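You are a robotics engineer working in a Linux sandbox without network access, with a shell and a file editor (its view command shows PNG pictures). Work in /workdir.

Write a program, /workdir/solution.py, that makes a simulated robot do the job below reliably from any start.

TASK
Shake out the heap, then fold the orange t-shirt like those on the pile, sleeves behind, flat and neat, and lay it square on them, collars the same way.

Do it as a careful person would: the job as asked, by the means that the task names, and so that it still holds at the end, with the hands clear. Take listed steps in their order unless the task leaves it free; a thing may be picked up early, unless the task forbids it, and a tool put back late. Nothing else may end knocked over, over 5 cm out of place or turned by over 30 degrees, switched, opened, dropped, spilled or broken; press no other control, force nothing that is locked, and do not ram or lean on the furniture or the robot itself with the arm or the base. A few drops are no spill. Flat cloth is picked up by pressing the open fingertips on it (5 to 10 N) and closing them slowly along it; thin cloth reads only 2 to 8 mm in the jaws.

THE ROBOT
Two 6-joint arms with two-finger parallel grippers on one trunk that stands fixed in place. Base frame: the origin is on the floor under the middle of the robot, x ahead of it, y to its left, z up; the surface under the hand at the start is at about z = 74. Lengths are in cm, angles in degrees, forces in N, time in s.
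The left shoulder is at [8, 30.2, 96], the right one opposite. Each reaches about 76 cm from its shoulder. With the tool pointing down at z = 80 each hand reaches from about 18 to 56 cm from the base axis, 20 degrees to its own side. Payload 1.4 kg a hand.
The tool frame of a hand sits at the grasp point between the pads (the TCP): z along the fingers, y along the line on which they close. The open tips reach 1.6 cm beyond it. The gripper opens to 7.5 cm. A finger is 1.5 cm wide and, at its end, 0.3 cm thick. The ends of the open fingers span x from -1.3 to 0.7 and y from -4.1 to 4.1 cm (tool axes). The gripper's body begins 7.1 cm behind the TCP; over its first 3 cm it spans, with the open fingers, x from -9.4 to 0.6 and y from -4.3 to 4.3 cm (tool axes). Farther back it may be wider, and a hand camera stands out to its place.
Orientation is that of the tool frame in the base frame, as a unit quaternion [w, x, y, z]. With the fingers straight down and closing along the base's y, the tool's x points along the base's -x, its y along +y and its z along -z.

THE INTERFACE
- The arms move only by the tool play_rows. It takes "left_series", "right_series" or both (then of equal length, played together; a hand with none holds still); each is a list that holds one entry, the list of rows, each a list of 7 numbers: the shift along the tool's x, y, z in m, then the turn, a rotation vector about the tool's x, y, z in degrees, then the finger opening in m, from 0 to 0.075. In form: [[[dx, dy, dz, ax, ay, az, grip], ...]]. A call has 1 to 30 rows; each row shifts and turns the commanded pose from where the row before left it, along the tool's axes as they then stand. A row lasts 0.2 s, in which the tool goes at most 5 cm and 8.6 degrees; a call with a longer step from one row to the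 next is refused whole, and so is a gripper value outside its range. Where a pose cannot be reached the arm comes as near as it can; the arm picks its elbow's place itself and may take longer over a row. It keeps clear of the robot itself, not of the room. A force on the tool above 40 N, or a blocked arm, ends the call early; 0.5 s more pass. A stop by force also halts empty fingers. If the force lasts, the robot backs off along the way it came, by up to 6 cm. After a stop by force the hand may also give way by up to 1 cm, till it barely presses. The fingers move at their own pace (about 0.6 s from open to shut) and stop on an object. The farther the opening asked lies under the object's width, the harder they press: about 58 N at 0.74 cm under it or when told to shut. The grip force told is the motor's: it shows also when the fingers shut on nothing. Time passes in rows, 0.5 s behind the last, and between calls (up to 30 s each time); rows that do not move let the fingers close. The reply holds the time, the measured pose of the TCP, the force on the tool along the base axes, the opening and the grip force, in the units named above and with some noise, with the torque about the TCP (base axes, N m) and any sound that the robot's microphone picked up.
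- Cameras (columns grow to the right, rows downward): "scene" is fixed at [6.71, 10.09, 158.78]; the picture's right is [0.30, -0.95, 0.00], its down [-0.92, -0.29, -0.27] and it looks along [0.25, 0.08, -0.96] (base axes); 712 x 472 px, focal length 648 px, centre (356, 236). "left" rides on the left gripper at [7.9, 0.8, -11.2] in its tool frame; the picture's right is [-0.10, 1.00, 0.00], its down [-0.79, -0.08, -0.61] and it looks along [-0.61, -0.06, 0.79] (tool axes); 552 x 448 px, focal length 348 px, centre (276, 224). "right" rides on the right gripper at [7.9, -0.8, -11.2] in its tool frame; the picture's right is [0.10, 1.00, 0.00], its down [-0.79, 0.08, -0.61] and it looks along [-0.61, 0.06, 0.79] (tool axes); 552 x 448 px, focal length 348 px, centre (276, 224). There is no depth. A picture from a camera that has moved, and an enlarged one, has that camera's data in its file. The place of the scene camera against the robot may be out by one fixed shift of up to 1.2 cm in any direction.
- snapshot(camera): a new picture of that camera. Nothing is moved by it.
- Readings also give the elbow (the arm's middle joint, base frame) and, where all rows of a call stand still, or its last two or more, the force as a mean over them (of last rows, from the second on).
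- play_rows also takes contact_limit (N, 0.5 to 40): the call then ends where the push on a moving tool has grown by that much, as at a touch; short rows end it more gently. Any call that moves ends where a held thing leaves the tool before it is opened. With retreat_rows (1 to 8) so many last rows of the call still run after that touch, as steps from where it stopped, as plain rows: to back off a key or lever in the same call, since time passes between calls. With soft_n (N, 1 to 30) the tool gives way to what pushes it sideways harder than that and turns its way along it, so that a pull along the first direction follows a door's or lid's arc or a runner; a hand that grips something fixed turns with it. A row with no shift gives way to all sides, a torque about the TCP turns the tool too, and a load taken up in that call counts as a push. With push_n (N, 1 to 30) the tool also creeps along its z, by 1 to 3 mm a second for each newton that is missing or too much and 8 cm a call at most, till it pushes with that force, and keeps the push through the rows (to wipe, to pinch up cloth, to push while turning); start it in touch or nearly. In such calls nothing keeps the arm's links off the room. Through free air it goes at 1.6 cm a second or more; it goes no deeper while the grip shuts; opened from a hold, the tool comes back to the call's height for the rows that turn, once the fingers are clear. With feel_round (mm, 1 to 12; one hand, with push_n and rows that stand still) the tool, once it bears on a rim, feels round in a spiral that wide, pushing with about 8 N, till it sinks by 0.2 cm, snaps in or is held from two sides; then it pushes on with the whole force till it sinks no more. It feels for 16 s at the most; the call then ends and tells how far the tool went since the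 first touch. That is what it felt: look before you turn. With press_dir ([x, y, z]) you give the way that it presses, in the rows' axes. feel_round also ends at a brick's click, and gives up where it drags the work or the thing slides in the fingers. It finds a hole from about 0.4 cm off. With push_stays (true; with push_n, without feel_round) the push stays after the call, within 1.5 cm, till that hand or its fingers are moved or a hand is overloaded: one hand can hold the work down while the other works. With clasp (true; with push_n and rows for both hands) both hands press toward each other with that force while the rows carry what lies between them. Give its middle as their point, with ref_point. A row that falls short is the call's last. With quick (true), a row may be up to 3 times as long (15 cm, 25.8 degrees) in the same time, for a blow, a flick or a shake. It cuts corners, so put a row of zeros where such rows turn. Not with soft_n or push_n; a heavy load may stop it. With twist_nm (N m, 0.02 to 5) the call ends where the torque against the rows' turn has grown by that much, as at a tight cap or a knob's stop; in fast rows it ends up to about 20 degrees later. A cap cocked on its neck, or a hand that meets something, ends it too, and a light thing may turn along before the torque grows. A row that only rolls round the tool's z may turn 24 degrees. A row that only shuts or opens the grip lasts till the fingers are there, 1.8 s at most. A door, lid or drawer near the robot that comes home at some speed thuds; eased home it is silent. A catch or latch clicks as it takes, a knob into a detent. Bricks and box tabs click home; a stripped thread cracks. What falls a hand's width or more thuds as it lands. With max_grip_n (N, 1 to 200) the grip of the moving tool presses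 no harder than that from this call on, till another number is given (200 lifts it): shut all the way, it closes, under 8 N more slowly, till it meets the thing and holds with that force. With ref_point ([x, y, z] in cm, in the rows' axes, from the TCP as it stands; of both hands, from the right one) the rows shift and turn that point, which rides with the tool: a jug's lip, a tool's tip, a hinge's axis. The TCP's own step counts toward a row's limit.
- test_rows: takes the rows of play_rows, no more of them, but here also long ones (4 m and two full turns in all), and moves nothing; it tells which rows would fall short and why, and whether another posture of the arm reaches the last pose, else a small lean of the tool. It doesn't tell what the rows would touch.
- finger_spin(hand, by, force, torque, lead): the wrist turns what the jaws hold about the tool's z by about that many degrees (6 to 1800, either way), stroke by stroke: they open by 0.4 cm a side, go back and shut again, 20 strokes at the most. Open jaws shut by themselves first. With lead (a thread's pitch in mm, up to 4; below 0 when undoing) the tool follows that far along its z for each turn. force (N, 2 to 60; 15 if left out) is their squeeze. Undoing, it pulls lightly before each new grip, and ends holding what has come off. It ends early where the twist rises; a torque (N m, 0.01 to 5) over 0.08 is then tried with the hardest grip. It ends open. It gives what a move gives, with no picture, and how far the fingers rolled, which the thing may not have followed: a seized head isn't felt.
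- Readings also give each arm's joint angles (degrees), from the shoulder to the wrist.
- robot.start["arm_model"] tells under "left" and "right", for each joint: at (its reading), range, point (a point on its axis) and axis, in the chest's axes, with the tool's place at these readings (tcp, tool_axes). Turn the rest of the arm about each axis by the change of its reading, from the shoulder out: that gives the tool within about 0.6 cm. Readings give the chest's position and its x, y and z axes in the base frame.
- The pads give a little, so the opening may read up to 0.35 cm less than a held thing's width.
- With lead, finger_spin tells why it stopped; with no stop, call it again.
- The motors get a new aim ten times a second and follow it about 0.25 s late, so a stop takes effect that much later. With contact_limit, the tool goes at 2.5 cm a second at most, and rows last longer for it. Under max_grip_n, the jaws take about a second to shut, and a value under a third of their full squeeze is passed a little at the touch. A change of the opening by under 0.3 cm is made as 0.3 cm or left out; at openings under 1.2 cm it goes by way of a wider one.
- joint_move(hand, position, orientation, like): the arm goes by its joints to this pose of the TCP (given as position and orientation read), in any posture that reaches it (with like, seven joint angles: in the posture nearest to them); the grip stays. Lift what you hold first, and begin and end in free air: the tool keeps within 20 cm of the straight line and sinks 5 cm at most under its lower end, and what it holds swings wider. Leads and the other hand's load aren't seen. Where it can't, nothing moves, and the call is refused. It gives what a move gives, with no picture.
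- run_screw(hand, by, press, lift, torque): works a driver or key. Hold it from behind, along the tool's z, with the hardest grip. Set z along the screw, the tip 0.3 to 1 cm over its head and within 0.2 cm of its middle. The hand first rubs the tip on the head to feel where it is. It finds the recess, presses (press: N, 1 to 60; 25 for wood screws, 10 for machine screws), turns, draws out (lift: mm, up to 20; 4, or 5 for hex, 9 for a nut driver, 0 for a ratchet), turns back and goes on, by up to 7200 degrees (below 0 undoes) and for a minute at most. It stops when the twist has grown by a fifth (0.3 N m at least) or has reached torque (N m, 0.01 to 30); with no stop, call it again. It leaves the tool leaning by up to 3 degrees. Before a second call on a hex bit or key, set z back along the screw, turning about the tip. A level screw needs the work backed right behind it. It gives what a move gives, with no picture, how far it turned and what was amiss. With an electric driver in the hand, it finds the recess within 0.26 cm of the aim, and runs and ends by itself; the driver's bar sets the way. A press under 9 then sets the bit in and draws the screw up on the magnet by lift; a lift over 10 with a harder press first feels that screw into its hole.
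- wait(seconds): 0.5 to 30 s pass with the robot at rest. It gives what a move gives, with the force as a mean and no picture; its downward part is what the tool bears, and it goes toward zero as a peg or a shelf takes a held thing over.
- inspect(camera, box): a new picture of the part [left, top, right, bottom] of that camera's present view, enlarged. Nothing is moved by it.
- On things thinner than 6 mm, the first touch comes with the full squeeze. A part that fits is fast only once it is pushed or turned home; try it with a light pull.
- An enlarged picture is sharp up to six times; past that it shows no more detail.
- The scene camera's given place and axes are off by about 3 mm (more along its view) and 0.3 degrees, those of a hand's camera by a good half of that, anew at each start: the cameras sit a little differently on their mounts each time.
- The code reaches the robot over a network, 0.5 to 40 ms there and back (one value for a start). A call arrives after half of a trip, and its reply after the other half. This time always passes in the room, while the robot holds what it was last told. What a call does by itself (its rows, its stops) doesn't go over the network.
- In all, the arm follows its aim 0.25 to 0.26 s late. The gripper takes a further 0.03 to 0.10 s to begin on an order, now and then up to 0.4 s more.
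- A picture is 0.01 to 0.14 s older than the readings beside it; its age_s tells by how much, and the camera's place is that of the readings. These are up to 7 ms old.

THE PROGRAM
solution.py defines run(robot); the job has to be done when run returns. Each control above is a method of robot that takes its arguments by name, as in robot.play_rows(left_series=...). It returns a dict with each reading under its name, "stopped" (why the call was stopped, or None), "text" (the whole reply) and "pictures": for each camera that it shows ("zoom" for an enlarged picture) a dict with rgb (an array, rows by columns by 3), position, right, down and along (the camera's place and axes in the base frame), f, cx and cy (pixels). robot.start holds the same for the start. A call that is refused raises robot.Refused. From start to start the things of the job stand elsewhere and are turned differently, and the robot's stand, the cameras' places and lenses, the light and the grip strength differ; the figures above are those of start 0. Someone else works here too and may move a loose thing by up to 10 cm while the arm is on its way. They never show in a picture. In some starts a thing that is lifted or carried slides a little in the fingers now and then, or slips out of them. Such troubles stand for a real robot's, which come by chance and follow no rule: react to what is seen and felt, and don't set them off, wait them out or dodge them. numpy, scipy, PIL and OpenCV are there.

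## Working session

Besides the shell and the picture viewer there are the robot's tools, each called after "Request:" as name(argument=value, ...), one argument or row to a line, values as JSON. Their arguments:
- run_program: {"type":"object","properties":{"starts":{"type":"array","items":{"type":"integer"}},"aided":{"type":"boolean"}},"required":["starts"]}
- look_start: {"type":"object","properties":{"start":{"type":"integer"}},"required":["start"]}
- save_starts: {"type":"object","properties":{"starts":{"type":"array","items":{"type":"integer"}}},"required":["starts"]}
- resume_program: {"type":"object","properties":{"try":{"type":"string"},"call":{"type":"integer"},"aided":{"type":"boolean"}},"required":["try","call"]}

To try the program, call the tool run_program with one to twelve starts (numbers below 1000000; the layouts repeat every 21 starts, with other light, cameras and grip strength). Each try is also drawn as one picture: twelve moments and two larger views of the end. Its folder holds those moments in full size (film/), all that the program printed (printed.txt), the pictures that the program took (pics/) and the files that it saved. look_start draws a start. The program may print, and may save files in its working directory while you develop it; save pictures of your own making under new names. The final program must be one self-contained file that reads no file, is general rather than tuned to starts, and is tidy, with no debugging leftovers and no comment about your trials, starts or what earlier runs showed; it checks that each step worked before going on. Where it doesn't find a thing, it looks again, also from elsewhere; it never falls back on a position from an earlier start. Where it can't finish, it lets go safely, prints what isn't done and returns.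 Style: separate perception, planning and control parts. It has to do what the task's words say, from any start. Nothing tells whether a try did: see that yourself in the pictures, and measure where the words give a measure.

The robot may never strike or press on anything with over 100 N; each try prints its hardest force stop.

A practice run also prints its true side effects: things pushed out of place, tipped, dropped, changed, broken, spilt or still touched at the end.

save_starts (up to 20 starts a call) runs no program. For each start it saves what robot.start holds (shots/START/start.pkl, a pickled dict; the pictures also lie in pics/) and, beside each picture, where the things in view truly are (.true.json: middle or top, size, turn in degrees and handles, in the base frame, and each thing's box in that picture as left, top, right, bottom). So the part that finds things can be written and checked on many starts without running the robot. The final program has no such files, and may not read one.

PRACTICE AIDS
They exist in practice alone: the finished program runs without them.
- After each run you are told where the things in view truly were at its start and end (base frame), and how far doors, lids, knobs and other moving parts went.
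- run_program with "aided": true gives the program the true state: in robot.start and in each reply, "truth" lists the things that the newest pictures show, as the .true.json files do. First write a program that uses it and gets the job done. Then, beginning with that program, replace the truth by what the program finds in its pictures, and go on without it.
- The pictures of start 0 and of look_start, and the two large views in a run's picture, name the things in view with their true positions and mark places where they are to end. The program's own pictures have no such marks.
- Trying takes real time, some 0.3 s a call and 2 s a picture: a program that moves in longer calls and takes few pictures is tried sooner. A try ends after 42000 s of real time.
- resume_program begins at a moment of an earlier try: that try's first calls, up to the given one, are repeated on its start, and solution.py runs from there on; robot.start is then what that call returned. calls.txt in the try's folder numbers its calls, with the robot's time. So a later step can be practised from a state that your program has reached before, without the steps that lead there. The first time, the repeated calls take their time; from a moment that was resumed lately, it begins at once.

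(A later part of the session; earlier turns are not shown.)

```bash
cd /workdir; wc -l src/*; cat src/a_head.py src/d_planning.py
```

```text
  105 src/a_head.py
  149 src/b_kinematics.py
  250 src/c_perception.py
  131 src/c_shirt.py
  285 src/d_planning.py
  213 src/e_control.py
  435 src/f_task.py
 1568 total
"""Shake out a heaped t-shirt, fold it like those on the pile and lay it on them.

Lengths are in cm, angles in degrees and forces in N, all in the robot's base frame.
"""
from collections import namedtuple
from copy import copy

import cv2
import numpy as np
from scipy import ndimage
from scipy.optimize import least_squares, minimize
from scipy.spatial.transform import Rotation

LEFT, RIGHT = "left", "right"
SIDES = (LEFT, RIGHT)
SIGN = {LEFT: 1.0, RIGHT: -1.0}
OTHER = {LEFT: RIGHT, RIGHT: LEFT}
UP = np.array([0.0, 0.0, 1.0])

TABLE = 74.0
TABLE_LEFT = 50.0  # the table reaches at least this far to the left
BOARD_SIZE = np.array([38.0, 31.0])
BOARD_TOP = 75.0
FOLDED_SIZE = np.array([37.2, 28.6])
PILE_TOP = 78.9
HEM_WIDTH = 46.4
HEM_TO_DOT = 46.7


class Trouble(Exception):
    """A step did not work out."""


def vec(*values):
    return np.array(values, float)


def wrap(angle):
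    return (angle + 180) % 360 - 180


def norm(v):
    return np.linalg.norm(v, axis=-1)


def unit(v):
    return v / np.maximum(norm(v), 1e-9)[..., None]


def bearing(v):
    return np.degrees(np.arctan2(v[..., 1], v[..., 0]))


def towards(angle):
    return vec(np.cos(np.radians(angle)), np.sin(np.radians(angle)))


def turned(v, angle):
    return (turn(2, angle)[..., :2, :2] @ v[..., None])[..., 0]


def at_height(spots, height):
    spots = np.asarray(spots, float)[..., :2]
    return np.concatenate([spots, np.full(spots.shape[:-1] + (1,), height)], -1)


def turn(axis, angle):
    """Rotation matrices about a coordinate axis."""
    a = np.radians(np.asarray(angle, float))
    i, j = (axis + 1) % 3, (axis + 2) % 3
    m = np.zeros(a.shape + (3, 3))
    m[..., axis, axis] = 1
    m[..., i, i] = m[..., j, j] = np.cos(a)
    m[..., j, i], m[..., i, j] = np.sin(a), -np.sin(a)
    return m


def angle_between(a, b):
    return np.degrees(np.arccos(np.clip(((a * b).sum((-1, -2)) - 1) / 2, -1, 1)))


class Place(namedtuple("Place", "origin heading")):
    """A frame on the table top: u runs along the heading, v to its left."""

    @property
    def axes(self):
        return np.stack([towards(self.heading), towards(self.heading + 90)])

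    def spot(self, u, v=0.0):
        return self.origin + vec(u, v) @ self.axes

    def local(self, spots):
        return (np.asarray(spots)[..., :2] - self.origin) @ self.axes.T

    def moved(self, u=0.0, v=0.0, angle=0.0):
        return Place(self.spot(u, v), self.heading + angle)

    def grid(self, size, count):
        """Spots all over a rectangle of this size round the origin."""
        parts = np.linspace(-0.5, 0.5, count)
        return np.array([self.spot(u * size[0], v * size[1]) for u in parts for v in parts])

    def outside(self, spots, size):
        """Signed distance from a rectangle of this size round the origin."""
        return (np.abs(self.local(spots)) - np.asarray(size) / 2).max(-1)
# ------------------------------------------------------------------ planning

OPEN = 0.075
PRESS = 7.0
PUSH_HEIGHT = TABLE + 0.2
SLIDING_RADIUS = 20.0
PINCH_REACH = 57.5
HAND_CAMERA = {side: (vec(7.9, 0.8 * sign, -11.2), np.array([[-0.1 * sign, 1, 0], [-0.79, -0.08 * sign, -0.61],
                                                             [-0.61, -0.06 * sign, 0.79]])) for side, sign in SIGN.items()}
SHUT_TIP = np.array([[x, y, TIP] for x in (0.7, -1.3) for y in (0.3, -0.3)])
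FINGER_FLANKS = np.array([[x, y, -3.0] for x in (0.7, -2.3) for y in (1.8, -1.8)])

Pinch = namedtuple("Pinch", "spot deeper closing slack yaw height", defaults=(90.0, None, TABLE))
Pinch.__doc__ = "Where to pinch, the shift for a second try, the line to close along and its leeway, and the tool's preferred yaw."


class Path:
    """A way for one hand, built piece by piece; the n-th pieces of two hands' paths are played together."""

    PARTS = np.linspace(0, 1, 17)[1:, None]

    def __init__(self, side, point, frame, grip):
        self.side = side
        self.points, self.frames, self.grips, self.rows = point[None], frame[None], vec(grip), vec(0)

    @property
    def end(self):
        return self.points[-1]

    def _extend(self, points, frames, grip, rows):
        count = len(self.PARTS)
        self.points, self.frames = np.concatenate([self.points, points]), np.concatenate([self.frames, frames])
        self.grips = np.append(self.grips, np.full(count, self.grips[-1] if grip is None else grip))
        self.rows = np.append(self.rows, np.full(count, rows / count))
        return self

    def line(self, point, frame=None, grip=None, rows=0, fit=True):
        """Go straight, in at least this many rows; with fit, the tool is turned where the arm's limits call for it."""
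        start, point = self.frames[-1], np.asarray(point, float)
        frame = start if frame is None else frame
        spin = Rotation.from_matrix(start.T @ (fit_frame(self.side, point, frame) if fit else frame)).as_rotvec()
        points = self.end + self.PARTS * (point - self.end)
        frames = start @ Rotation.from_rotvec(self.PARTS * spin).as_matrix()
        return self._extend(points, fit_frames(self.side, points, frames) if fit else frames, grip, rows)

    def swing(self, point, frame, grip=None):
        """Go by turning each joint evenly, no lower than the lower end."""
        first, _ = solve_arm(self.side, self.end, self.frames[-1])
        last, _ = solve_arm(self.side, point, fit_frame(self.side, point, frame))
        chain, frames = arm_chain(self.side, first + self.PARTS * (last - first))
        points = chain[:, -1] + (1 - self.PARTS) * (self.end - arm_chain(self.side, first)[0][-1])
        points[:, 2] = np.maximum(points[:, 2], min(self.end[2], point[2]))
        return self._extend(points, fit_frames(self.side, points, frames), grip, 0)

    def rise(self, height, fit=False):
        return self.line(self.end + max(0, height - self.end[2]) * UP, fit=fit)

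    def stay(self, rows, grip=None):
        """Hold still; while the fingers move the hand creeps up, as rows at rest would wait for them."""
        return self.line(self.end + (0 if grip is None else 0.15 * rows) * UP, None, grip, rows, False)


def sample_paths(paths, speed, turn_rate):
    """Cut paths into rows of at most this length and turn: for each hand a list of (point, frame, grip)."""
    effort = np.zeros(max(len(path.points) for path in paths))
    for path in paths:
        steps = np.max([norm(np.diff(path.points, axis=0)) / speed, path.rows[1:],
                        angle_between(path.frames[1:], path.frames[:-1]) / turn_rate], 0)
        effort[1:len(steps) + 1] = np.maximum(effort[1:len(steps) + 1], steps)
    clock = np.cumsum(effort + 1e-6)
    ticks = np.linspace(clock[0], clock[-1], max(1, int(np.ceil(clock[-1] - 0.02))) + 1)[1:]
    poses = {}
    for path in paths:
        index = np.minimum(np.interp(ticks, clock, np.arange(len(clock))), len(path.points) - 1)
        low = np.minimum(index.astype(int), len(path.points) - 2)
        part = (index - low)[:, None]
        spin = Rotation.from_matrix(np.swapaxes(path.frames[low], 1, 2) @ path.frames[low + 1]).as_rotvec()
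        poses[path.side] = list(zip(path.points[low] + part * (path.points[low + 1] - path.points[low]),
                                    path.frames[low] @ Rotation.from_rotvec(part * spin).as_matrix(),
                                    path.grips[np.round(index).astype(int)]))
    return poses


def leaning(side, point):
    """The most upright tool frame that reaches a point."""
    tilt = np.arange(-25, 125, 2.5)
    frames = tool_frame(heading_of(side, point), 90 - tilt)
    short = np.maximum(2 - margins(side, np.tile(point, (len(tilt), 1)), frames).min(-1), 0)
    return frames[(np.abs(tilt) + 30 * short).argmin()]


def parked(side):
    """A pose that leaves the scene camera's view of the table free."""
    point = at_height(shoulder(side)[:2] + 26 * towards(62 * SIGN[side]), 100)
    return point, leaning(side, point)


def way(side, *points):
    """Poses for one hand through these points, its tool as upright as it can be."""
    return {side: [(point, leaning(side, point)) for point in points]}


class Ridge(namedtuple("Ridge", "half twists", defaults=((0.0, 0.0),))):
    """The line of cloth between the hands: half its length, and each tool's yaw against the way that it faces."""

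    def wider(self, by):
        return self._replace(half=self.half + by / 2)

    def options(self, side, point, heading, tilt, before):
        """Poses at a point, tilted forward about this far, in which the hand is clear of the cloth that hangs from it."""
        forward, outward, twist = (grid.ravel() for grid in np.meshgrid(np.arange(-60, 131, 5), np.arange(-48, 49, 8), (-20, 0, 20)))
        frames = turn(1, -forward) @ turn(0, SIGN[side] * outward) @ tool_frame(self.twists[SIDES.index(side)] + twist, 90)
        hull = np.delete(HAND_HULL, (1, 2), 0)
        u, v, z = np.moveaxis(in_tool(np.zeros(3), frames, hull[:, :3]), -1, 0)
        fouling = 0.7 - (np.sqrt(u ** 2 + np.maximum(SIGN[side] * v, 0) ** 2 + np.maximum(z, 0) ** 2) - hull[:, 3]).min(-1)
        frames = turn(2, heading) @ frames
        points = point - TIP * (frames[:, :, 2] + UP)
        cost = (np.hypot(forward - tilt, outward) + 0.2 * np.maximum(outward - 8, 0) + 0.6 * np.abs(twist) + 10 * np.maximum(fouling, 0)
                + 30 * np.maximum(2 - margins(side, points, frames).min(-1), 0))
        if before:
            cost += 0.01 * angle_between(frames, before[-1][1]) ** 2
        best = cost.argsort()[:30]
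        return points[best], frames[best], cost[best]

    def way(self, place, steps):
        """Poses for both hands through steps (u, height[, forward tilt]) along a place's axis."""
        poses = {side: [] for side in SIDES}
        for step in steps:
            u, height, tilt = (*step, 0.0)[:3]
            chosen, _ = apart({side: self.options(side, at_height(place.spot(u, sign * self.half), height), place.heading, tilt, poses[side])
                               for side, sign in SIGN.items()})
            for side in SIDES:
                poses[side].append(chosen[side])
        return poses


def apart(options, lifted=()):
    """The cheapest pair of the hands' (points, frames, costs) that keeps the arms apart, also with some hands lifted; and their gap."""
    (left, left_frames, left_cost), (right, right_frames, right_cost) = options[LEFT], options[RIGHT]
    gap = np.min([clearance((left[:, None] + lift * (LEFT in lifted) * UP, left_frames[:, None]),
                            (right[None] + lift * (RIGHT in lifted) * UP, right_frames[None])) for lift in {0, 8 * bool(lifted)}], 0)
    cost = left_cost[:, None] + right_cost + 30 * np.maximum(0, 3.5 - gap)
    i, j = np.unravel_index(cost.argmin(), cost.shape)
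    return {LEFT: (left[i], left_frames[i]), RIGHT: (right[j], right_frames[j])}, gap[i, j]


def viewpoint(side, spots, wanted, other):
    """The pose from which the hand's camera sees most of these spots, above all the wanted ones, steeply and without glare."""
    weights = 1 / len(spots) + 1.5 * wanted / (wanted.sum() + 2)
    radius, swing, height, tilt, twist = (grid.ravel() for grid in np.meshgrid(
        np.arange(22, 50, 5), np.arange(-45, 46, 11.25), (97, 103, 109), (-8, 0, 10, 20, 30), np.arange(-100, 101, 25)))
    heading = heading_of(side, np.average(spots, 0, weights)) + swing
    points = shoulder(side) * vec(1, 1, 0) + np.column_stack([(radius * towards(heading)).T, height])
    frames = turn(2, heading) @ turn(1, -tilt) @ tool_frame(twist, 90)
    good = reachable(side, points, frames)
    points, frames, twist = points[good], frames[good], twist[good]
    mount, axes = HAND_CAMERA[side]
    rays = at_height(spots, TABLE + 2) - in_tool(points, frames, mount[None])
    right, down, along = np.moveaxis(rays @ frames @ axes.T, -1, 0)
    right, down = np.abs(right) / np.maximum(along, 0.1), down / np.maximum(along, 0.1)
    free = (right < 0.7) & (down > -0.56) & (down < 0.28) & (right > 0.08 + 0.6 * (down + 0.17))
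    score = np.average(free * ramp(-unit(rays)[..., 2], 0.5, 0.8) * (1 - 0.6 * glare(rays)), 1, weights) - 0.0005 * np.abs(twist)
    best = score.argsort()[::-1][:200]
    poses = {side: (points[best], frames[best]), OTHER[side]: other[:2]}
    best = best[(clearance(poses[LEFT], poses[RIGHT]) > 5).argmax()]
    return points[best], frames[best]


def pinch_options(side, pinch, pile):
    """Poses with the open fingertips pressed down round the spot, and what each costs; the best come first."""
    heading = heading_of(side, pinch.spot)
    yaw, pitch = (grid.ravel() for grid in np.meshgrid(heading + np.arange(-115, 116, 10), np.arange(45, 121, 7.5)))
    twist = np.abs(wrap(2 * (yaw - pinch.closing - 90)) / 2)
    frames = tool_frame(yaw, pitch)
    points = at_height(pinch.spot, pinch.height) - TIP * frames[:, :, 2]
    good = (reachable(side, points - UP, frames) & reachable(side, points + 5 * UP, frames) & (twist <= pinch.slack + 5)
            & (plate_gap(*braced(side, points, frames, -PRESS * UP)) > 0.9))
    hull, radius = in_tool(points, frames, HAND_HULL[:, :3]), HAND_HULL[:, 3]
    on_pile = np.clip(np.minimum(radius - pile.outside(hull, FOLDED_SIZE), radius + PILE_TOP - hull[..., 2]), 0, 4).max(-1)
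    cost = twist * min(1, 30 / pinch.slack) + 0.6 * np.abs(pitch - 90) + 0.1 * np.abs(wrap(yaw - heading)) + 8 * on_pile
    if pinch.yaw is not None:
        cost += np.maximum(0, np.abs(wrap(yaw - pinch.yaw)) - 20)
    best = [k for k in cost.argsort() if good[k]][:60]
    if not best or radius_of(side, pinch.spot) > PINCH_REACH + 3:
        raise Trouble("the cloth lies out of reach")
    return points[best], frames[best], cost[best]


def plan_pinches(pinches, resting, pile):
    """Poses for one or two pinches at once that keep the arms apart; a hand without one stays at its resting pose."""
    options = {side: pinch_options(side, pinches[side], pile) if side in pinches
               else (resting[side][0][None], resting[side][1][None], vec(0)) for side in SIDES}
    chosen, gap = apart(options, pinches)
    if gap < 1:
        raise Trouble("the arms would meet")
    return {side: chosen[side] for side in pinches}


def after_push(origin, heading, push):
    """Where pushes (place on the edge, inward normal and travel, in the pile's axes) take a pile that slides evenly."""
    spot, normal, travel = push[..., :2], push[..., 2:4], push[..., 4]
    lever = spot[..., 0] * normal[..., 1] - spot[..., 1] * normal[..., 0]
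    shift = travel / (1 + (lever / SLIDING_RADIUS) ** 2)
    angle = np.degrees(shift * lever / SLIDING_RADIUS ** 2)
    return origin + (shift * np.sinc(angle / 360))[..., None] * turned(normal, heading + angle / 2), heading + angle


def push_cost(origin, heading, push, both_ways):
    """How awkward these pushes are for the right arm; with both_ways, also those on the opposite edge that undo them."""
    cost = 1.5 + 0.03 * push[..., 4]
    for part in (0, 1):
        centre, angle = after_push(origin, heading, push * (1, 1, 1, 1, part))
        for back in range(1 + both_ways):
            normal = turned(push[..., 2:4], angle) * (1 - 2 * back)
            spot = centre + turned(push[..., :2] + back * BOARD_SIZE * push[..., 2:4], angle) - 4 * (part == back) * normal
            outward = (unit(spot - shoulder(RIGHT)[:2]) * normal).sum(-1)
            radius = radius_of(RIGHT, spot)
            excess = np.max([radius - np.interp(outward, (-0.8, -0.1), (54, 58)), 19 - radius, 21 - spot[..., 0]], 0)
            cost = cost + 0.5 * np.maximum(excess, 0) ** 2
    return cost


def lay_strain(origin, heading, bench):
    """How far the arms would have to overreach to lay the shirt on a pile at these places, or it would shove the shirt."""
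    def spot(u, v):
        return origin + turned(vec(u, v), heading)

    near_right = spot(-17, -14.3)
    shove = np.max([np.min(((33, 27) + bench.local(spot(u, BOARD_SIZE[1] / 2)) * (-1, 1)), -1) for u in (-19, -13, -7)], 0)
    excess = np.stack([radius_of(LEFT, near_right) - np.interp(heading, (-35, -10), (61.5, 59.5)), 24 - near_right[..., 0],
                       radius_of(RIGHT, spot(10, 15)) - 70, radius_of(RIGHT, spot(-17, 18)) - 53, shove])
    return (np.maximum(excess, 0) ** 2).sum(0) / 3


def plan_push(pile, misfit, both_ways):
    """The first of up to three pushes that lower the misfit of the pile's place most cheaply; None if none pays."""
    pushes = np.array([[*((BOARD_SIZE / 2 - 4) * part * np.abs(normal[::-1]) - BOARD_SIZE / 2 * normal), *normal, travel]
                       for normal in np.array([(1, 0), (-1, 0), (0, 1), (0, -1)]) for part in np.linspace(-1, 1, 9)
                       for travel in (3.5, *range(5, 36, 2))])
    origin, heading, spent, first = pile.origin[None], vec(pile.heading), vec(0), None
    least, best = misfit(origin, heading)[0], None
    for _ in range(3):
        spent = (spent[:, None] + push_cost(origin[:, None], heading[:, None], pushes, both_ways)).ravel()
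        origin, heading = after_push(origin[:, None], heading[:, None], pushes)
        origin, heading = origin.reshape(-1, 2), heading.ravel()
        first = np.arange(len(pushes)) if first is None else np.repeat(first, len(pushes))
        left_over = misfit(origin, heading)
        if (spent + left_over).min() < least:
            least, best = (spent + left_over).min(), pushes[first[(spent + left_over).argmin()]]
        keep = (spent + 0.5 * np.sqrt(left_over)).argsort()[:150]
        origin, heading, spent, first = origin[keep], heading[keep], spent[keep], first[keep]
    return best


def push_poses(pile, push):
    """Steadily turning poses in which the shut fingertips lead along a push, low on the board's edge."""
    yaw, ahead, across = (grid.ravel() for grid in np.meshgrid(np.arange(-180, 180, 10), *[np.arange(-48, 49, 6)] * 2))
    frames = turn(1, ahead) @ turn(0, across) @ tool_frame(yaw, 90)
    lean = np.degrees(np.arccos(-frames[:, 2, 2]))
    corners, flanks = (in_tool(np.zeros(3), frames, outline) for outline in (SHUT_TIP, FINGER_FLANKS))
    total, steps = None, []
    for part in np.linspace(0, 1, 2 + int(push[4] / 4)):
        place = Place(*after_push(pile.origin, pile.heading, push * (1, 1, 1, 1, part)))
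        inward = at_height(push[2:4] @ place.axes, 0)
        lead = np.exp(6 * corners @ inward)
        touch = (corners * lead[..., None]).sum(1) / lead.sum(1)[:, None]
        below = touch[:, 2] - corners[..., 2].min(1)
        points = at_height(place.spot(*push[:2]), PUSH_HEIGHT) - touch + below[:, None] * UP
        room = np.min([margins(RIGHT, points + 2 * inward, frames).min(-1),
                       *(margins(RIGHT, points - 4 * inward + lift * UP, frames)[:, :-1].min(-1) + 2 for lift in (-4, 5))], 0)
        cost = (0.1 * lean + 10 * below + 15 * np.maximum((flanks @ inward).max(-1) - touch @ inward + 0.6, 0)
                + 6 * np.maximum(3 - room, 0))
        keep = cost.argsort()[:300]
        cost, before = cost[keep], None
        if steps:
            ways = total + 0.04 * angle_between(frames[keep][:, None], steps[-1][1]) ** 2
            cost, before = cost + ways.min(1), ways.argmin(1)
        total = cost
        steps.append((points[keep], frames[keep], inward, before))
    note("push cost", total.min() / len(steps))
    k, chosen = total.argmin(), []
    for points, frames, inward, before in steps[::-1]:
        chosen.insert(0, (points[k], frames[k], inward))
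        k = before[k] if before is not None else k
    return chosen
```

```bash
cd /workdir; cat src/f_task.py
```

```text
# ------------------------------------------------------------------ the job

MIDDLE = 16.0  # the y along which the shirt is spread out
BENCH = Place(vec(37, 35.5), -38.0)  # where it lies between its two folds
DOT_TO_FOLD = 14.8
DOT_ON_PILE = vec(-2.6, 0.0)
PACKET_TOP = PILE_TOP + 2.6
SIDE_LINE = {LEFT: 1.8, RIGHT: 25.5}  # how far from the cross fold each hand holds the side fold
# Ways of the hands, as (distance along the lay, height[, forward tilt]).
WHIP = [(45.5, 143.5), (34.5, 144.5), (30.5, 149.5), (42.5, 146.5), (53.5, 137.5), (66.5, 135.5), (61.5, 145), (62.5, 143),
        (62.5, 128.5), (57, 117), (48.5, 106), (40, 96)]
CROSS_LAY = [(37.5, 108.5), (30, 103.5), (2, 81, 15), (-1, 77.3, 25)]
SIDE_LAY = [(-2.5, 126.5), (18, 107.5), (14, 104), (-11.3, 86, 20), (-14.3, 82.2, 30)]


class Job:
    def __init__(self, robot):
        self.arms = Arms(robot)
        self.eyes = Eyes(robot, self.arms)
        self.pile = self.home = self.edge = None
        self.pile_moved, self.on_pile, self.top_dot = False, False, DOT_ON_PILE

    # ---- looking and pinching

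    def park(self, sides=SIDES):
        goals = {side: parked(side) for side in sides if norm(self.arms.command[side][0] - parked(side)[0]) > 1}
        if goals:
            self.arms.travel(goals, 0.045)
        for side in sides:
            self.arms.anchor(side)

    def doubts(self, outline, place, size):
        """The parts of an outline's rim, on a rectangle of the table, beyond which the cloth may go on unseen."""
        rim = outline.rim[~outline.by_table]
        rim = rim[(place.outside(rim, size) < 0) & (rim[:, 0] > self.edge + 2.5) & (rim[:, 1] < TABLE_LEFT)
                  & (self.pile.outside(rim, BOARD_SIZE) > 5)]
        return rim if len(rim) * CELL > 3 else rim[:0]

    def survey(self, place, size, sides=SIDES, height=TABLE + 0.6):
        """The shirt's outline; these free hands look at what the fixed camera misses of it on a rectangle."""
        self.park(sides)
        views, spots = self.eyes.look("scene"), place.grid(size, 10)
        spots = spots[(spots[:, 0] > self.edge + 1) & (spots[:, 1] < TABLE_LEFT)]
        for side in sides:
            try:
                outline = Outline(views, self.pile, height)
                if not len(self.doubts(outline, place, size)):
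                    return outline
            except Trouble:
                pass
            closer = self.eyes.look_at(side, spots, unseen(views, spots))
            error = hand_error(closer[0], views, place.origin, 34)
            note("aligned", side, *error)
            views = views + [view.moved(*error) for view in closer]
        return Outline(views, self.pile, height)

    def pinch(self, pinches, views):
        """Pinch places found in these views, each hand steered by its own camera; a miss is tried again, deeper inside."""
        for _ in range(2):
            pinches = {side: pinch._replace(spot=np.maximum(pinch.spot, (self.edge + 1.5, -np.inf))) for side, pinch in pinches.items()}
            poses, steered = plan_pinches(pinches, self.arms.command, self.pile), {}
            self.arms.hover(poses)
            for side, pinch in pinches.items():
                _, shift = hand_error(self.eyes.glance(side), views, pinch.spot, 13)
                note("hover", side, pinch, shift)
                steered[side] = pinch._replace(spot=pinch.spot - shift * min(1, 2.5 / (norm(shift) + 1e-6)), yaw=yaw_of(poses[side][1]))
            self.arms.press_and_close(plan_pinches(steered, self.arms.command, self.pile))
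            pinches = {side: pinch._replace(spot=pinch.spot + pinch.deeper) for side, pinch in pinches.items() if not self.arms.holds(side)}
            if not pinches:
                return
            self.arms.let_go(pinches)
        raise Trouble("the fingers caught no cloth")

    # ---- the pile

    def fit_pile(self, guess):
        """Look over the pile, and again from elsewhere as long as it isn't seen well; gives its place and the views."""
        self.park()
        views = self.eyes.look("scene")
        self.edge = self.edge or near_edge(views)
        searched = [Place(shoulder(RIGHT)[:2] + 40 * towards(heading), 0.0) for heading in (-5, -55, 40)]
        place = guess or searched.pop(0)
        for look in range(6):
            spots = place.grid(FOLDED_SIZE + 4, 7)
            views += self.eyes.look_at(RIGHT, spots, unseen(views, spots))
            pile, quality = find_pile(views, guess)
            note("pile", pile, quality)
            if quality > 0.5 - 0.025 * look:
                return pile, views
            guess, place = None, pile if quality > 0.25 and look % 2 == 0 or not searched else searched.pop(0)
        raise Trouble("the pile was not found")

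    def find_top_dot(self, pile, views):
        """The disc on the pile's top shirt: as the fixed camera shows it, else as seen from just above."""
        near, height = pile.spot(*DOT_ON_PILE), PACKET_TOP if self.on_pile else PILE_TOP
        dot = find_dot([view for view in views if view.hand is None], near, height)
        return find_dot(self.eyes.look_down(RIGHT, at_height(near, height)), near, height) if dot is None else dot

    def locate_pile(self, guess):
        """Find the pile's heading by its rim and its exact place by the disc on top."""
        self.pile, views = self.fit_pile(guess)
        dot = self.find_top_dot(self.pile, views)
        note("top dot", None if dot is None else self.pile.local(dot))
        if dot is not None and norm(self.pile.local(dot) - self.top_dot) < 4.5:
            self.pile = Place(dot, self.pile.heading).moved(*-self.top_dot)

    def move_pile(self, misfit, both_ways=False):
        """Slide the pile about as long as that makes its place fit better; gives the misfit that is left."""
        idle = 0
        for _ in range(5):
            before, push = self.pile, plan_push(self.pile, misfit, both_ways)
            if push is None or idle > 1:
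                break
            expected = Place(*after_push(before.origin, before.heading, push))
            note("push", push, expected, misfit(*expected))
            try:
                self.arms.push_pile(before, push)
            except Trouble as trouble:
                note("TROUBLE push", trouble)
                expected = before
            self.locate_pile(expected)
            idle += norm(self.pile.origin - before.origin) < 0.2 * norm(expected.origin - before.origin) + 0.4
        return misfit(*self.pile)

    def restore_pile(self):
        """Slide the pile back to where it stood."""
        if self.pile_moved:
            self.locate_pile(self.pile)
            self.move_pile(lambda origin, heading: (norm(origin - self.home.origin) / 1.3) ** 2
                           + (wrap(heading - self.home.heading) / 7) ** 2)
            self.pile_moved = norm(self.pile.origin - self.home.origin) > 3.5

    def clear_pile(self):
        """Take a badly laid shirt off the pile."""
        if self.on_pile:
            self.park()
            self.on_pile, self.top_dot = False, DOT_ON_PILE
            self.pinch({LEFT: Pinch(self.pile.spot(-10, 4), 4 * self.pile.axes[0], self.pile.heading + 90, height=PILE_TOP)},
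                       self.eyes.look("scene"))
            self.arms.carry(way(LEFT, at_height(self.pile.spot(-10, 8), 125)))
            self.put_down()

    # ---- shaking out

    def take_tips(self, outline, tips):
        """Pinch the cloth just inside a point of its rim, with each hand named."""
        inward = {side: outline.inward(tip) for side, tip in tips.items()}
        self.pinch({side: Pinch(tip + 2.2 * inward[side], 1.8 * inward[side], bearing(inward[side])) for side, tip in tips.items()},
                   outline.views)

    def pick_up(self):
        """Take the shirt by its rim, wherever that is within easy reach; gives the hand that holds it."""
        self.park()
        try:
            outline = Outline(self.eyes.look("scene"), self.pile, TABLE + 1.5)
        except Trouble:
            outline = self.survey(Place(vec(48, MIDDLE), 0.0), (50, 64), height=TABLE + 1.5)
        costs = {side: np.maximum(radius_of(side, outline.rim) - 48, 0) + 2 * np.maximum(self.edge + 11 - outline.rim[:, 0], 0)
                 + 3 * np.maximum(8 - self.pile.outside(outline.rim, BOARD_SIZE), 0) + 0.1 * norm(outline.rim - vec(38, 0))
                 + 5 * ~outline.by_table + 3 * (side == LEFT) for side in SIDES}
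        side = min(SIDES, key=lambda side: costs[side].min())
        self.take_tips(outline, {side: outline.rim[costs[side].argmin()]})
        return side

    def leave_to(self, keeper):
        """Leave the shirt to one hand, and take the other away."""
        other = OTHER[keeper]
        if self.arms.holds(other):
            self.arms.carry({**way(keeper, vec(36, 10 + 8 * SIGN[keeper], 112)), **way(other, vec(38, 10 + 22 * SIGN[other], 104))}, speed=6)
        self.arms.let_go([other])
        self.park([other])

    def shake(self, side):
        """Shake the shirt out as it hangs from one hand."""
        top = vec(36, 10 - 4 * SIGN[side], 146)
        self.arms.carry(way(side, self.arms.command[side][0] + 15 * UP, top), speed=8)
        self.arms.whip(way(side, top - 9 * UP, top, top - 9 * UP, top, top))

    def take_tail(self, holder, length):
        """Shake the shirt, trail it over the table and take its lowest point with the other hand."""
        taker, trail = OTHER[holder], Place(vec(max(35, self.edge + 13), 8), 78 * SIGN[holder])
        self.shake(holder)
        for _ in range(3):
            reach = min(40, length - 18)
            self.arms.carry(way(holder, at_height(trail.spot(-12), min(146, TABLE + length + 12)),
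                                at_height(trail.spot(reach), TABLE + max(15, length - reach - 6))), speed=6)
            outline = self.survey(trail.moved(-12), (30, 26), [taker])
            tip = outline.tip(-trail.axes[0])
            note("tail", tip)
            if radius_of(taker, tip) < PINCH_REACH - 2 and self.pile.outside(tip, BOARD_SIZE) > 4:
                return self.take_tips(outline, {taker: tip})
            length = np.clip(length - trail.local(tip)[0], 35, 90)
        raise Trouble("the shirt's end did not come within reach")

    def hang(self):
        """Lift the shirt between the hands and stretch it; gives its ridge."""
        place, ridge = Place(vec(32, MIDDLE), 0.0), Ridge(np.clip(self.arms.span() - 3, 32, 58) / 2)
        self.arms.carry(ridge.way(place, [(3, 112), (0, 138)]), speed=6)
        return self.arms.tauten(ridge, place, 138)

    def lay_away(self, ridge):
        """Lay the hanging shirt down with its lowest edge toward the robot, still holding it; gives its outline."""
        place, ridge = Place(vec(max(31, self.edge + 9), MIDDLE), 0.0), ridge.wider(-0.8)
        far, depth = 69 - place.origin[0], np.interp(2 * ridge.half, (45, 60, 70, 75), (66, 58, 51, 46))
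        for allowed in (13, 21):
            self.arms.carry(ridge.way(place, [(-1, min(146, TABLE + depth + 9))]), rest=3)
            self.arms.carry(ridge.way(place, [(1, TABLE + depth), (far - 3, TABLE + max(10, depth - 0.9 * (far - 4))), (far, 84)]))
            try:
                outline = Outline(self.eyes.look("scene"), self.pile)
                landed = place.local(outline.tip(vec(-1, 0)))[0]
            except Trouble:
                landed = 28
            note("landed", landed)
            if -7 < landed < allowed:
                return outline
            depth = np.clip(depth - landed + 2, 24, 66)
        raise Trouble("the shirt's lower edge did not come within reach")

    def take_hem(self, outline, corners):
        """Pinch these two ends of the hem, the first with the left hand."""
        place = Place(np.mean(corners, 0), bearing(corners[0] - corners[1]) - 90)
        self.pinch({side: Pinch(corner + vec(2.0, -1.5 * SIGN[side]) @ place.axes, vec(1.4, -1.4 * SIGN[side]) @ place.axes,
                                place.heading + 90, 40, place.heading) for side, corner in zip(SIDES, corners)}, outline.views)

    def take_lowest(self, ridge):
        """Move the nearer hand on to the corner that hangs lowest, or both to the hem if that does; gives those hands."""
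        outline = self.lay_away(ridge)
        tip = outline.tip(vec(-1, 0))
        band = Place(vec(tip[0], MIDDLE), 0.0), (22, 64)
        doubts = self.doubts(outline, *band)
        side = LEFT if tip[1] > MIDDLE or radius_of(RIGHT, tip) > PINCH_REACH - 2 else RIGHT
        if len(doubts):
            side = LEFT if doubts[:, 1].mean() > outline.spots[outline.spots[:, 0] < tip[0] + 11, 1].mean() else RIGHT
            note("doubts", len(doubts), doubts.mean(0), side)
            self.arms.let_go([side])
            outline = self.survey(*band, [side])
        corners = outline.hem()
        takers = SIDES if corners else (side,)
        self.arms.let_go([side for side in takers if self.arms.holds(side)])
        if corners:
            self.take_hem(outline, corners)
        else:
            self.take_tips(outline, {side: outline.tip(vec(-1, 0))})
        return takers

    def find_hem(self):
        """Shake the shirt out and go from corner to corner till it hangs by both ends of its hem; gives that ridge."""
        failures, grips = 0, [SIDES]
        for _ in range(18):
            holders = self.arms.holders()
            try:
                if not holders:
                    first = self.pick_up()
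                    self.take_tail(first, 60)
                    self.leave_to(OTHER[first])
                elif len(holders) == 1:
                    self.take_tail(holders[0], 76)
                    grips = [(OTHER[holders[0]],)]
                elif len(grips) > 5 or grips[1:][-3:] == 3 * grips[-1:]:
                    self.leave_to(grips[-1][0])
                else:
                    ridge = self.hang()
                    if grips[-1] == SIDES and -8.5 < 2 * ridge.half - HEM_WIDTH < 2.5:
                        return ridge
                    if grips[-1] == SIDES or 2 * ridge.half < HEM_WIDTH:
                        self.leave_to(grips[-1][0])
                    else:
                        grips.append(self.take_lowest(ridge))
                failures = 0
            except Trouble as trouble:
                note("TROUBLE hem", trouble)
                failures, holders = failures + 1, self.arms.holders()
                self.leave_to(holders[0]) if holders and failures < 2 else self.put_down()
        raise Trouble("the hem was not found")

    def fling(self, ridge):
        """Whip the shirt out by its hem and let it land flat, collar away; gives the place of its hem."""
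        place, hem = Place(vec(0, MIDDLE), 0.0), max(24, self.edge + 1)
        self.arms.carry(ridge.wider(0.6).way(place, [(57.5, 147)]), rest=3)
        self.arms.whip(ridge.wider(0.6).way(place, WHIP))
        self.arms.carry(ridge.way(place, [(hem + 3, 80), (hem, 77.3)]), speed=3.5)
        self.arms.let_go()
        return place.moved(hem - 1.5)

    def spread(self):
        """Get the shirt to lie flat and face up; gives the line along which to fold it across, its width and the views."""
        for _ in range(6):
            ridge = self.find_hem()
            try:
                place = self.fling(ridge)
                outline = self.survey(place.moved(26), (52, 54))
                body, width = outline.body(place)
                dot = find_dot(outline.views, body.spot(44), TABLE + 0.4)
                note("spread", body, width, None if dot is None else body.local(dot))
                if width and dot is not None and body.local(dot)[0] > HEM_TO_DOT - 3:
                    return body.moved(body.local(dot)[0] - DOT_TO_FOLD), width, outline.views
                # The left hand ends up with the corner that it starts from, so the right one turns the shirt over.
                sign = -1 if dot is None else 1
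                self.take_tips(outline, {LEFT: outline.tip(unit(vec(-1, sign)), place.spot(0, ridge.half * sign))})
            except Trouble as trouble:
                note("TROUBLE spread", trouble)
                self.put_down()
        raise Trouble("the shirt would not lie flat")

    # ---- folding

    def fold_across(self, line, width, views):
        """Lift the shirt by its side seams on this line, and lay it on the bench with its lower half underneath."""
        self.pinch({side: Pinch(line.spot(0, (width / 2 - 2.2) * sign), -1.3 * sign * line.axes[1], line.heading, 30, line.heading + 80)
                    for side, sign in SIGN.items()}, views)
        ridge = self.arms.ridge(line.heading)
        taut = ridge.wider(2.8 + 0.6 * max(0, HEM_WIDTH - width))
        note("ridge", ridge)
        self.arms.carry(ridge.wider(-1).way(line, [(0, 84), (2, 104)]))
        self.arms.carry(ridge.wider(-1).way(BENCH, [(26, 116)]))
        self.arms.carry(taut.way(BENCH, [(39, 112)]), speed=2.5, rest=2)
        self.arms.carry(taut.way(BENCH, CROSS_LAY), speed=3.5)
        self.arms.let_go()

    def locate_top(self):
        """If the shirt lies well on the bench: its frame at the middle of the fold, how much too long it is, and the views."""
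        outline = self.survey(BENCH.moved(14, -4), (44, 44))
        fold, length, right, left = outline.top_half(BENCH)
        dot = find_dot(outline.views, fold.spot(DOT_TO_FOLD), TABLE + 0.8)
        if dot is None:
            raise Trouble("the print does not show on the folded shirt")
        heading = knit_heading(outline.views[0], Place(dot, fold.heading), TABLE + 0.8) or fold.heading
        u, v = fold.local(dot)
        note("half", fold, length, right - v, left - v, heading, u, v)
        longer = u - FOLDED_SIZE[0] / 2 - DOT_ON_PILE[0]
        if (abs(longer) > 2.4 or abs(length - FOLDED_SIZE[0]) > 4 or abs(heading - fold.heading) > 6
                or min(v - right, left - v) < FOLDED_SIZE[1] / 2 + 3):
            raise Trouble("the fold across is not neat")
        return Place(dot, heading).moved(-u), longer, outline.views

    def take_side_line(self, top, views):
        """Pinch all layers at both ends of the line along which the right side is to be folded, and lift them."""
        side_line = -FOLDED_SIZE[1] / 2
        self.pinch({side: Pinch(top.spot(SIDE_LINE[side], side_line), sign * top.axes[0], top.heading + 90, 20, top.heading)
                    for side, sign in SIGN.items()}, views)
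        line = top.moved(np.mean([*SIDE_LINE.values()]), side_line, 90)
        ridge = self.arms.ridge(line.heading)
        note("ridge", ridge)
        self.arms.carry(ridge.wider(-0.5).way(line, [(0, 84), (4, 100), (6, 124)]), speed=3.5)
        return ridge

    def lay_error(self):
        """How far the laid shirt is shifted and turned on the pile, if the fixed camera shows its print."""
        views, wanted = self.eyes.look("scene"), self.pile.spot(*self.top_dot)
        dot = find_dot(views, wanted, PACKET_TOP)
        if dot is None:
            return np.zeros(3)
        heading = knit_heading(views[0], Place(dot, self.pile.heading), PACKET_TOP) or self.pile.heading
        return vec(*self.pile.local(dot) - self.top_dot, heading - self.pile.heading)

    def lay_on_pile(self, top, longer, views):
        """Lay the shirt on the pile, to the left and back, so that both sides end up behind it; lay it anew till it is square."""
        ridge = self.take_side_line(top, views)
        aim = self.pile.moved(np.mean([*SIDE_LINE.values()]) - (FOLDED_SIZE[0] + longer) / 2)
        self.arms.carry(ridge.way(aim.moved(angle=90), [(6, 128)]), speed=3.5)
        self.on_pile, self.top_dot = True, DOT_ON_PILE + (longer / 2, 0)
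        for tries_left in (2, 1, 0):
            place = aim.moved(angle=90)
            self.arms.carry(ridge.wider(3.5).way(place, [(-3, 128)]), speed=2.5, rest=3)
            self.arms.carry(ridge.wider(3.5).way(place, SIDE_LAY), speed=2.5)
            error = self.lay_error()
            note("laid", error)
            if not tries_left or (np.abs(error) < (1.7, 1.5, 4.0)).all():
                break
            aim = aim.moved(*-0.9 * np.clip(error, (-4, -4, -9), (4, 4, 9)))
            self.arms.carry(ridge.wider(2).way(place, [(-11.3, 86, 20), (3, 104), (2, 122)]), speed=4)
        self.arms.let_go()

    def check_packet(self):
        """Make sure that the shirt lies square on the pile, print up, with nothing hanging over."""
        pile, views = self.fit_pile(self.pile)
        dot, wanted = self.find_top_dot(self.pile, views), self.top_dot
        self.top_dot = vec(np.inf, 0) if dot is None else self.pile.local(dot)
        note("packet", self.top_dot - wanted, overhang(views, pile), self.pile.local(pile.origin), pile.heading - self.pile.heading)
        if np.abs(self.top_dot - wanted).max() > 2.6 or overhang(views, pile) > 15:
            raise Trouble("the shirt does not lie square on the pile")

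    def put_down(self):
        """Lay whatever the hands hold in the middle of the table, and let it go."""
        holders, place = self.arms.holders(), Place(vec(44, MIDDLE + 10), 0.0)
        try:
            if len(holders) == 1:
                self.leave_to(holders[0])
            if holders:
                self.on_pile, self.top_dot = False, DOT_ON_PILE
                ways = Ridge(13).way(place, [(0, 132), (0, 86)])
                self.arms.carry({side: ways[side] for side in holders})
        finally:
            self.arms.let_go()
            self.park()

    def fold(self):
        """One go at folding the shirt and laying it on the pile."""
        if self.pile is None:
            self.pile, _ = self.fit_pile(None)
        self.put_down()
        self.clear_pile()
        self.restore_pile()
        self.fold_across(*self.spread())
        top, _, _ = self.locate_top()
        self.locate_pile(self.pile)
        self.home, self.pile_moved = self.home or self.pile, True
        if self.move_pile(lambda origin, heading: lay_strain(origin, heading, top), both_ways=True) > 20:
            raise Trouble("the pile could not be brought within reach of both hands")
        self.lay_on_pile(*self.locate_top())
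        self.check_packet()

    def tidy_up(self):
        """Leave the pile where it stood and the hands empty and clear."""
        for step in (self.put_down, self.restore_pile, self.restore_pile, self.park):
            try:
                step()
            except Trouble as trouble:
                print("While tidying up:", trouble)
        if self.pile_moved:
            print("Not done: the pile is not back in its place")


def run(robot):
    job = Job(robot)
    for _ in range(4):
        try:
            job.fold()
            break
        except Trouble as trouble:
            print("This go failed:", trouble)
            note("TROUBLE job", trouble)
    else:
        print("Not done: the shirt does not lie neatly folded on the pile")
    job.tidy_up()
```

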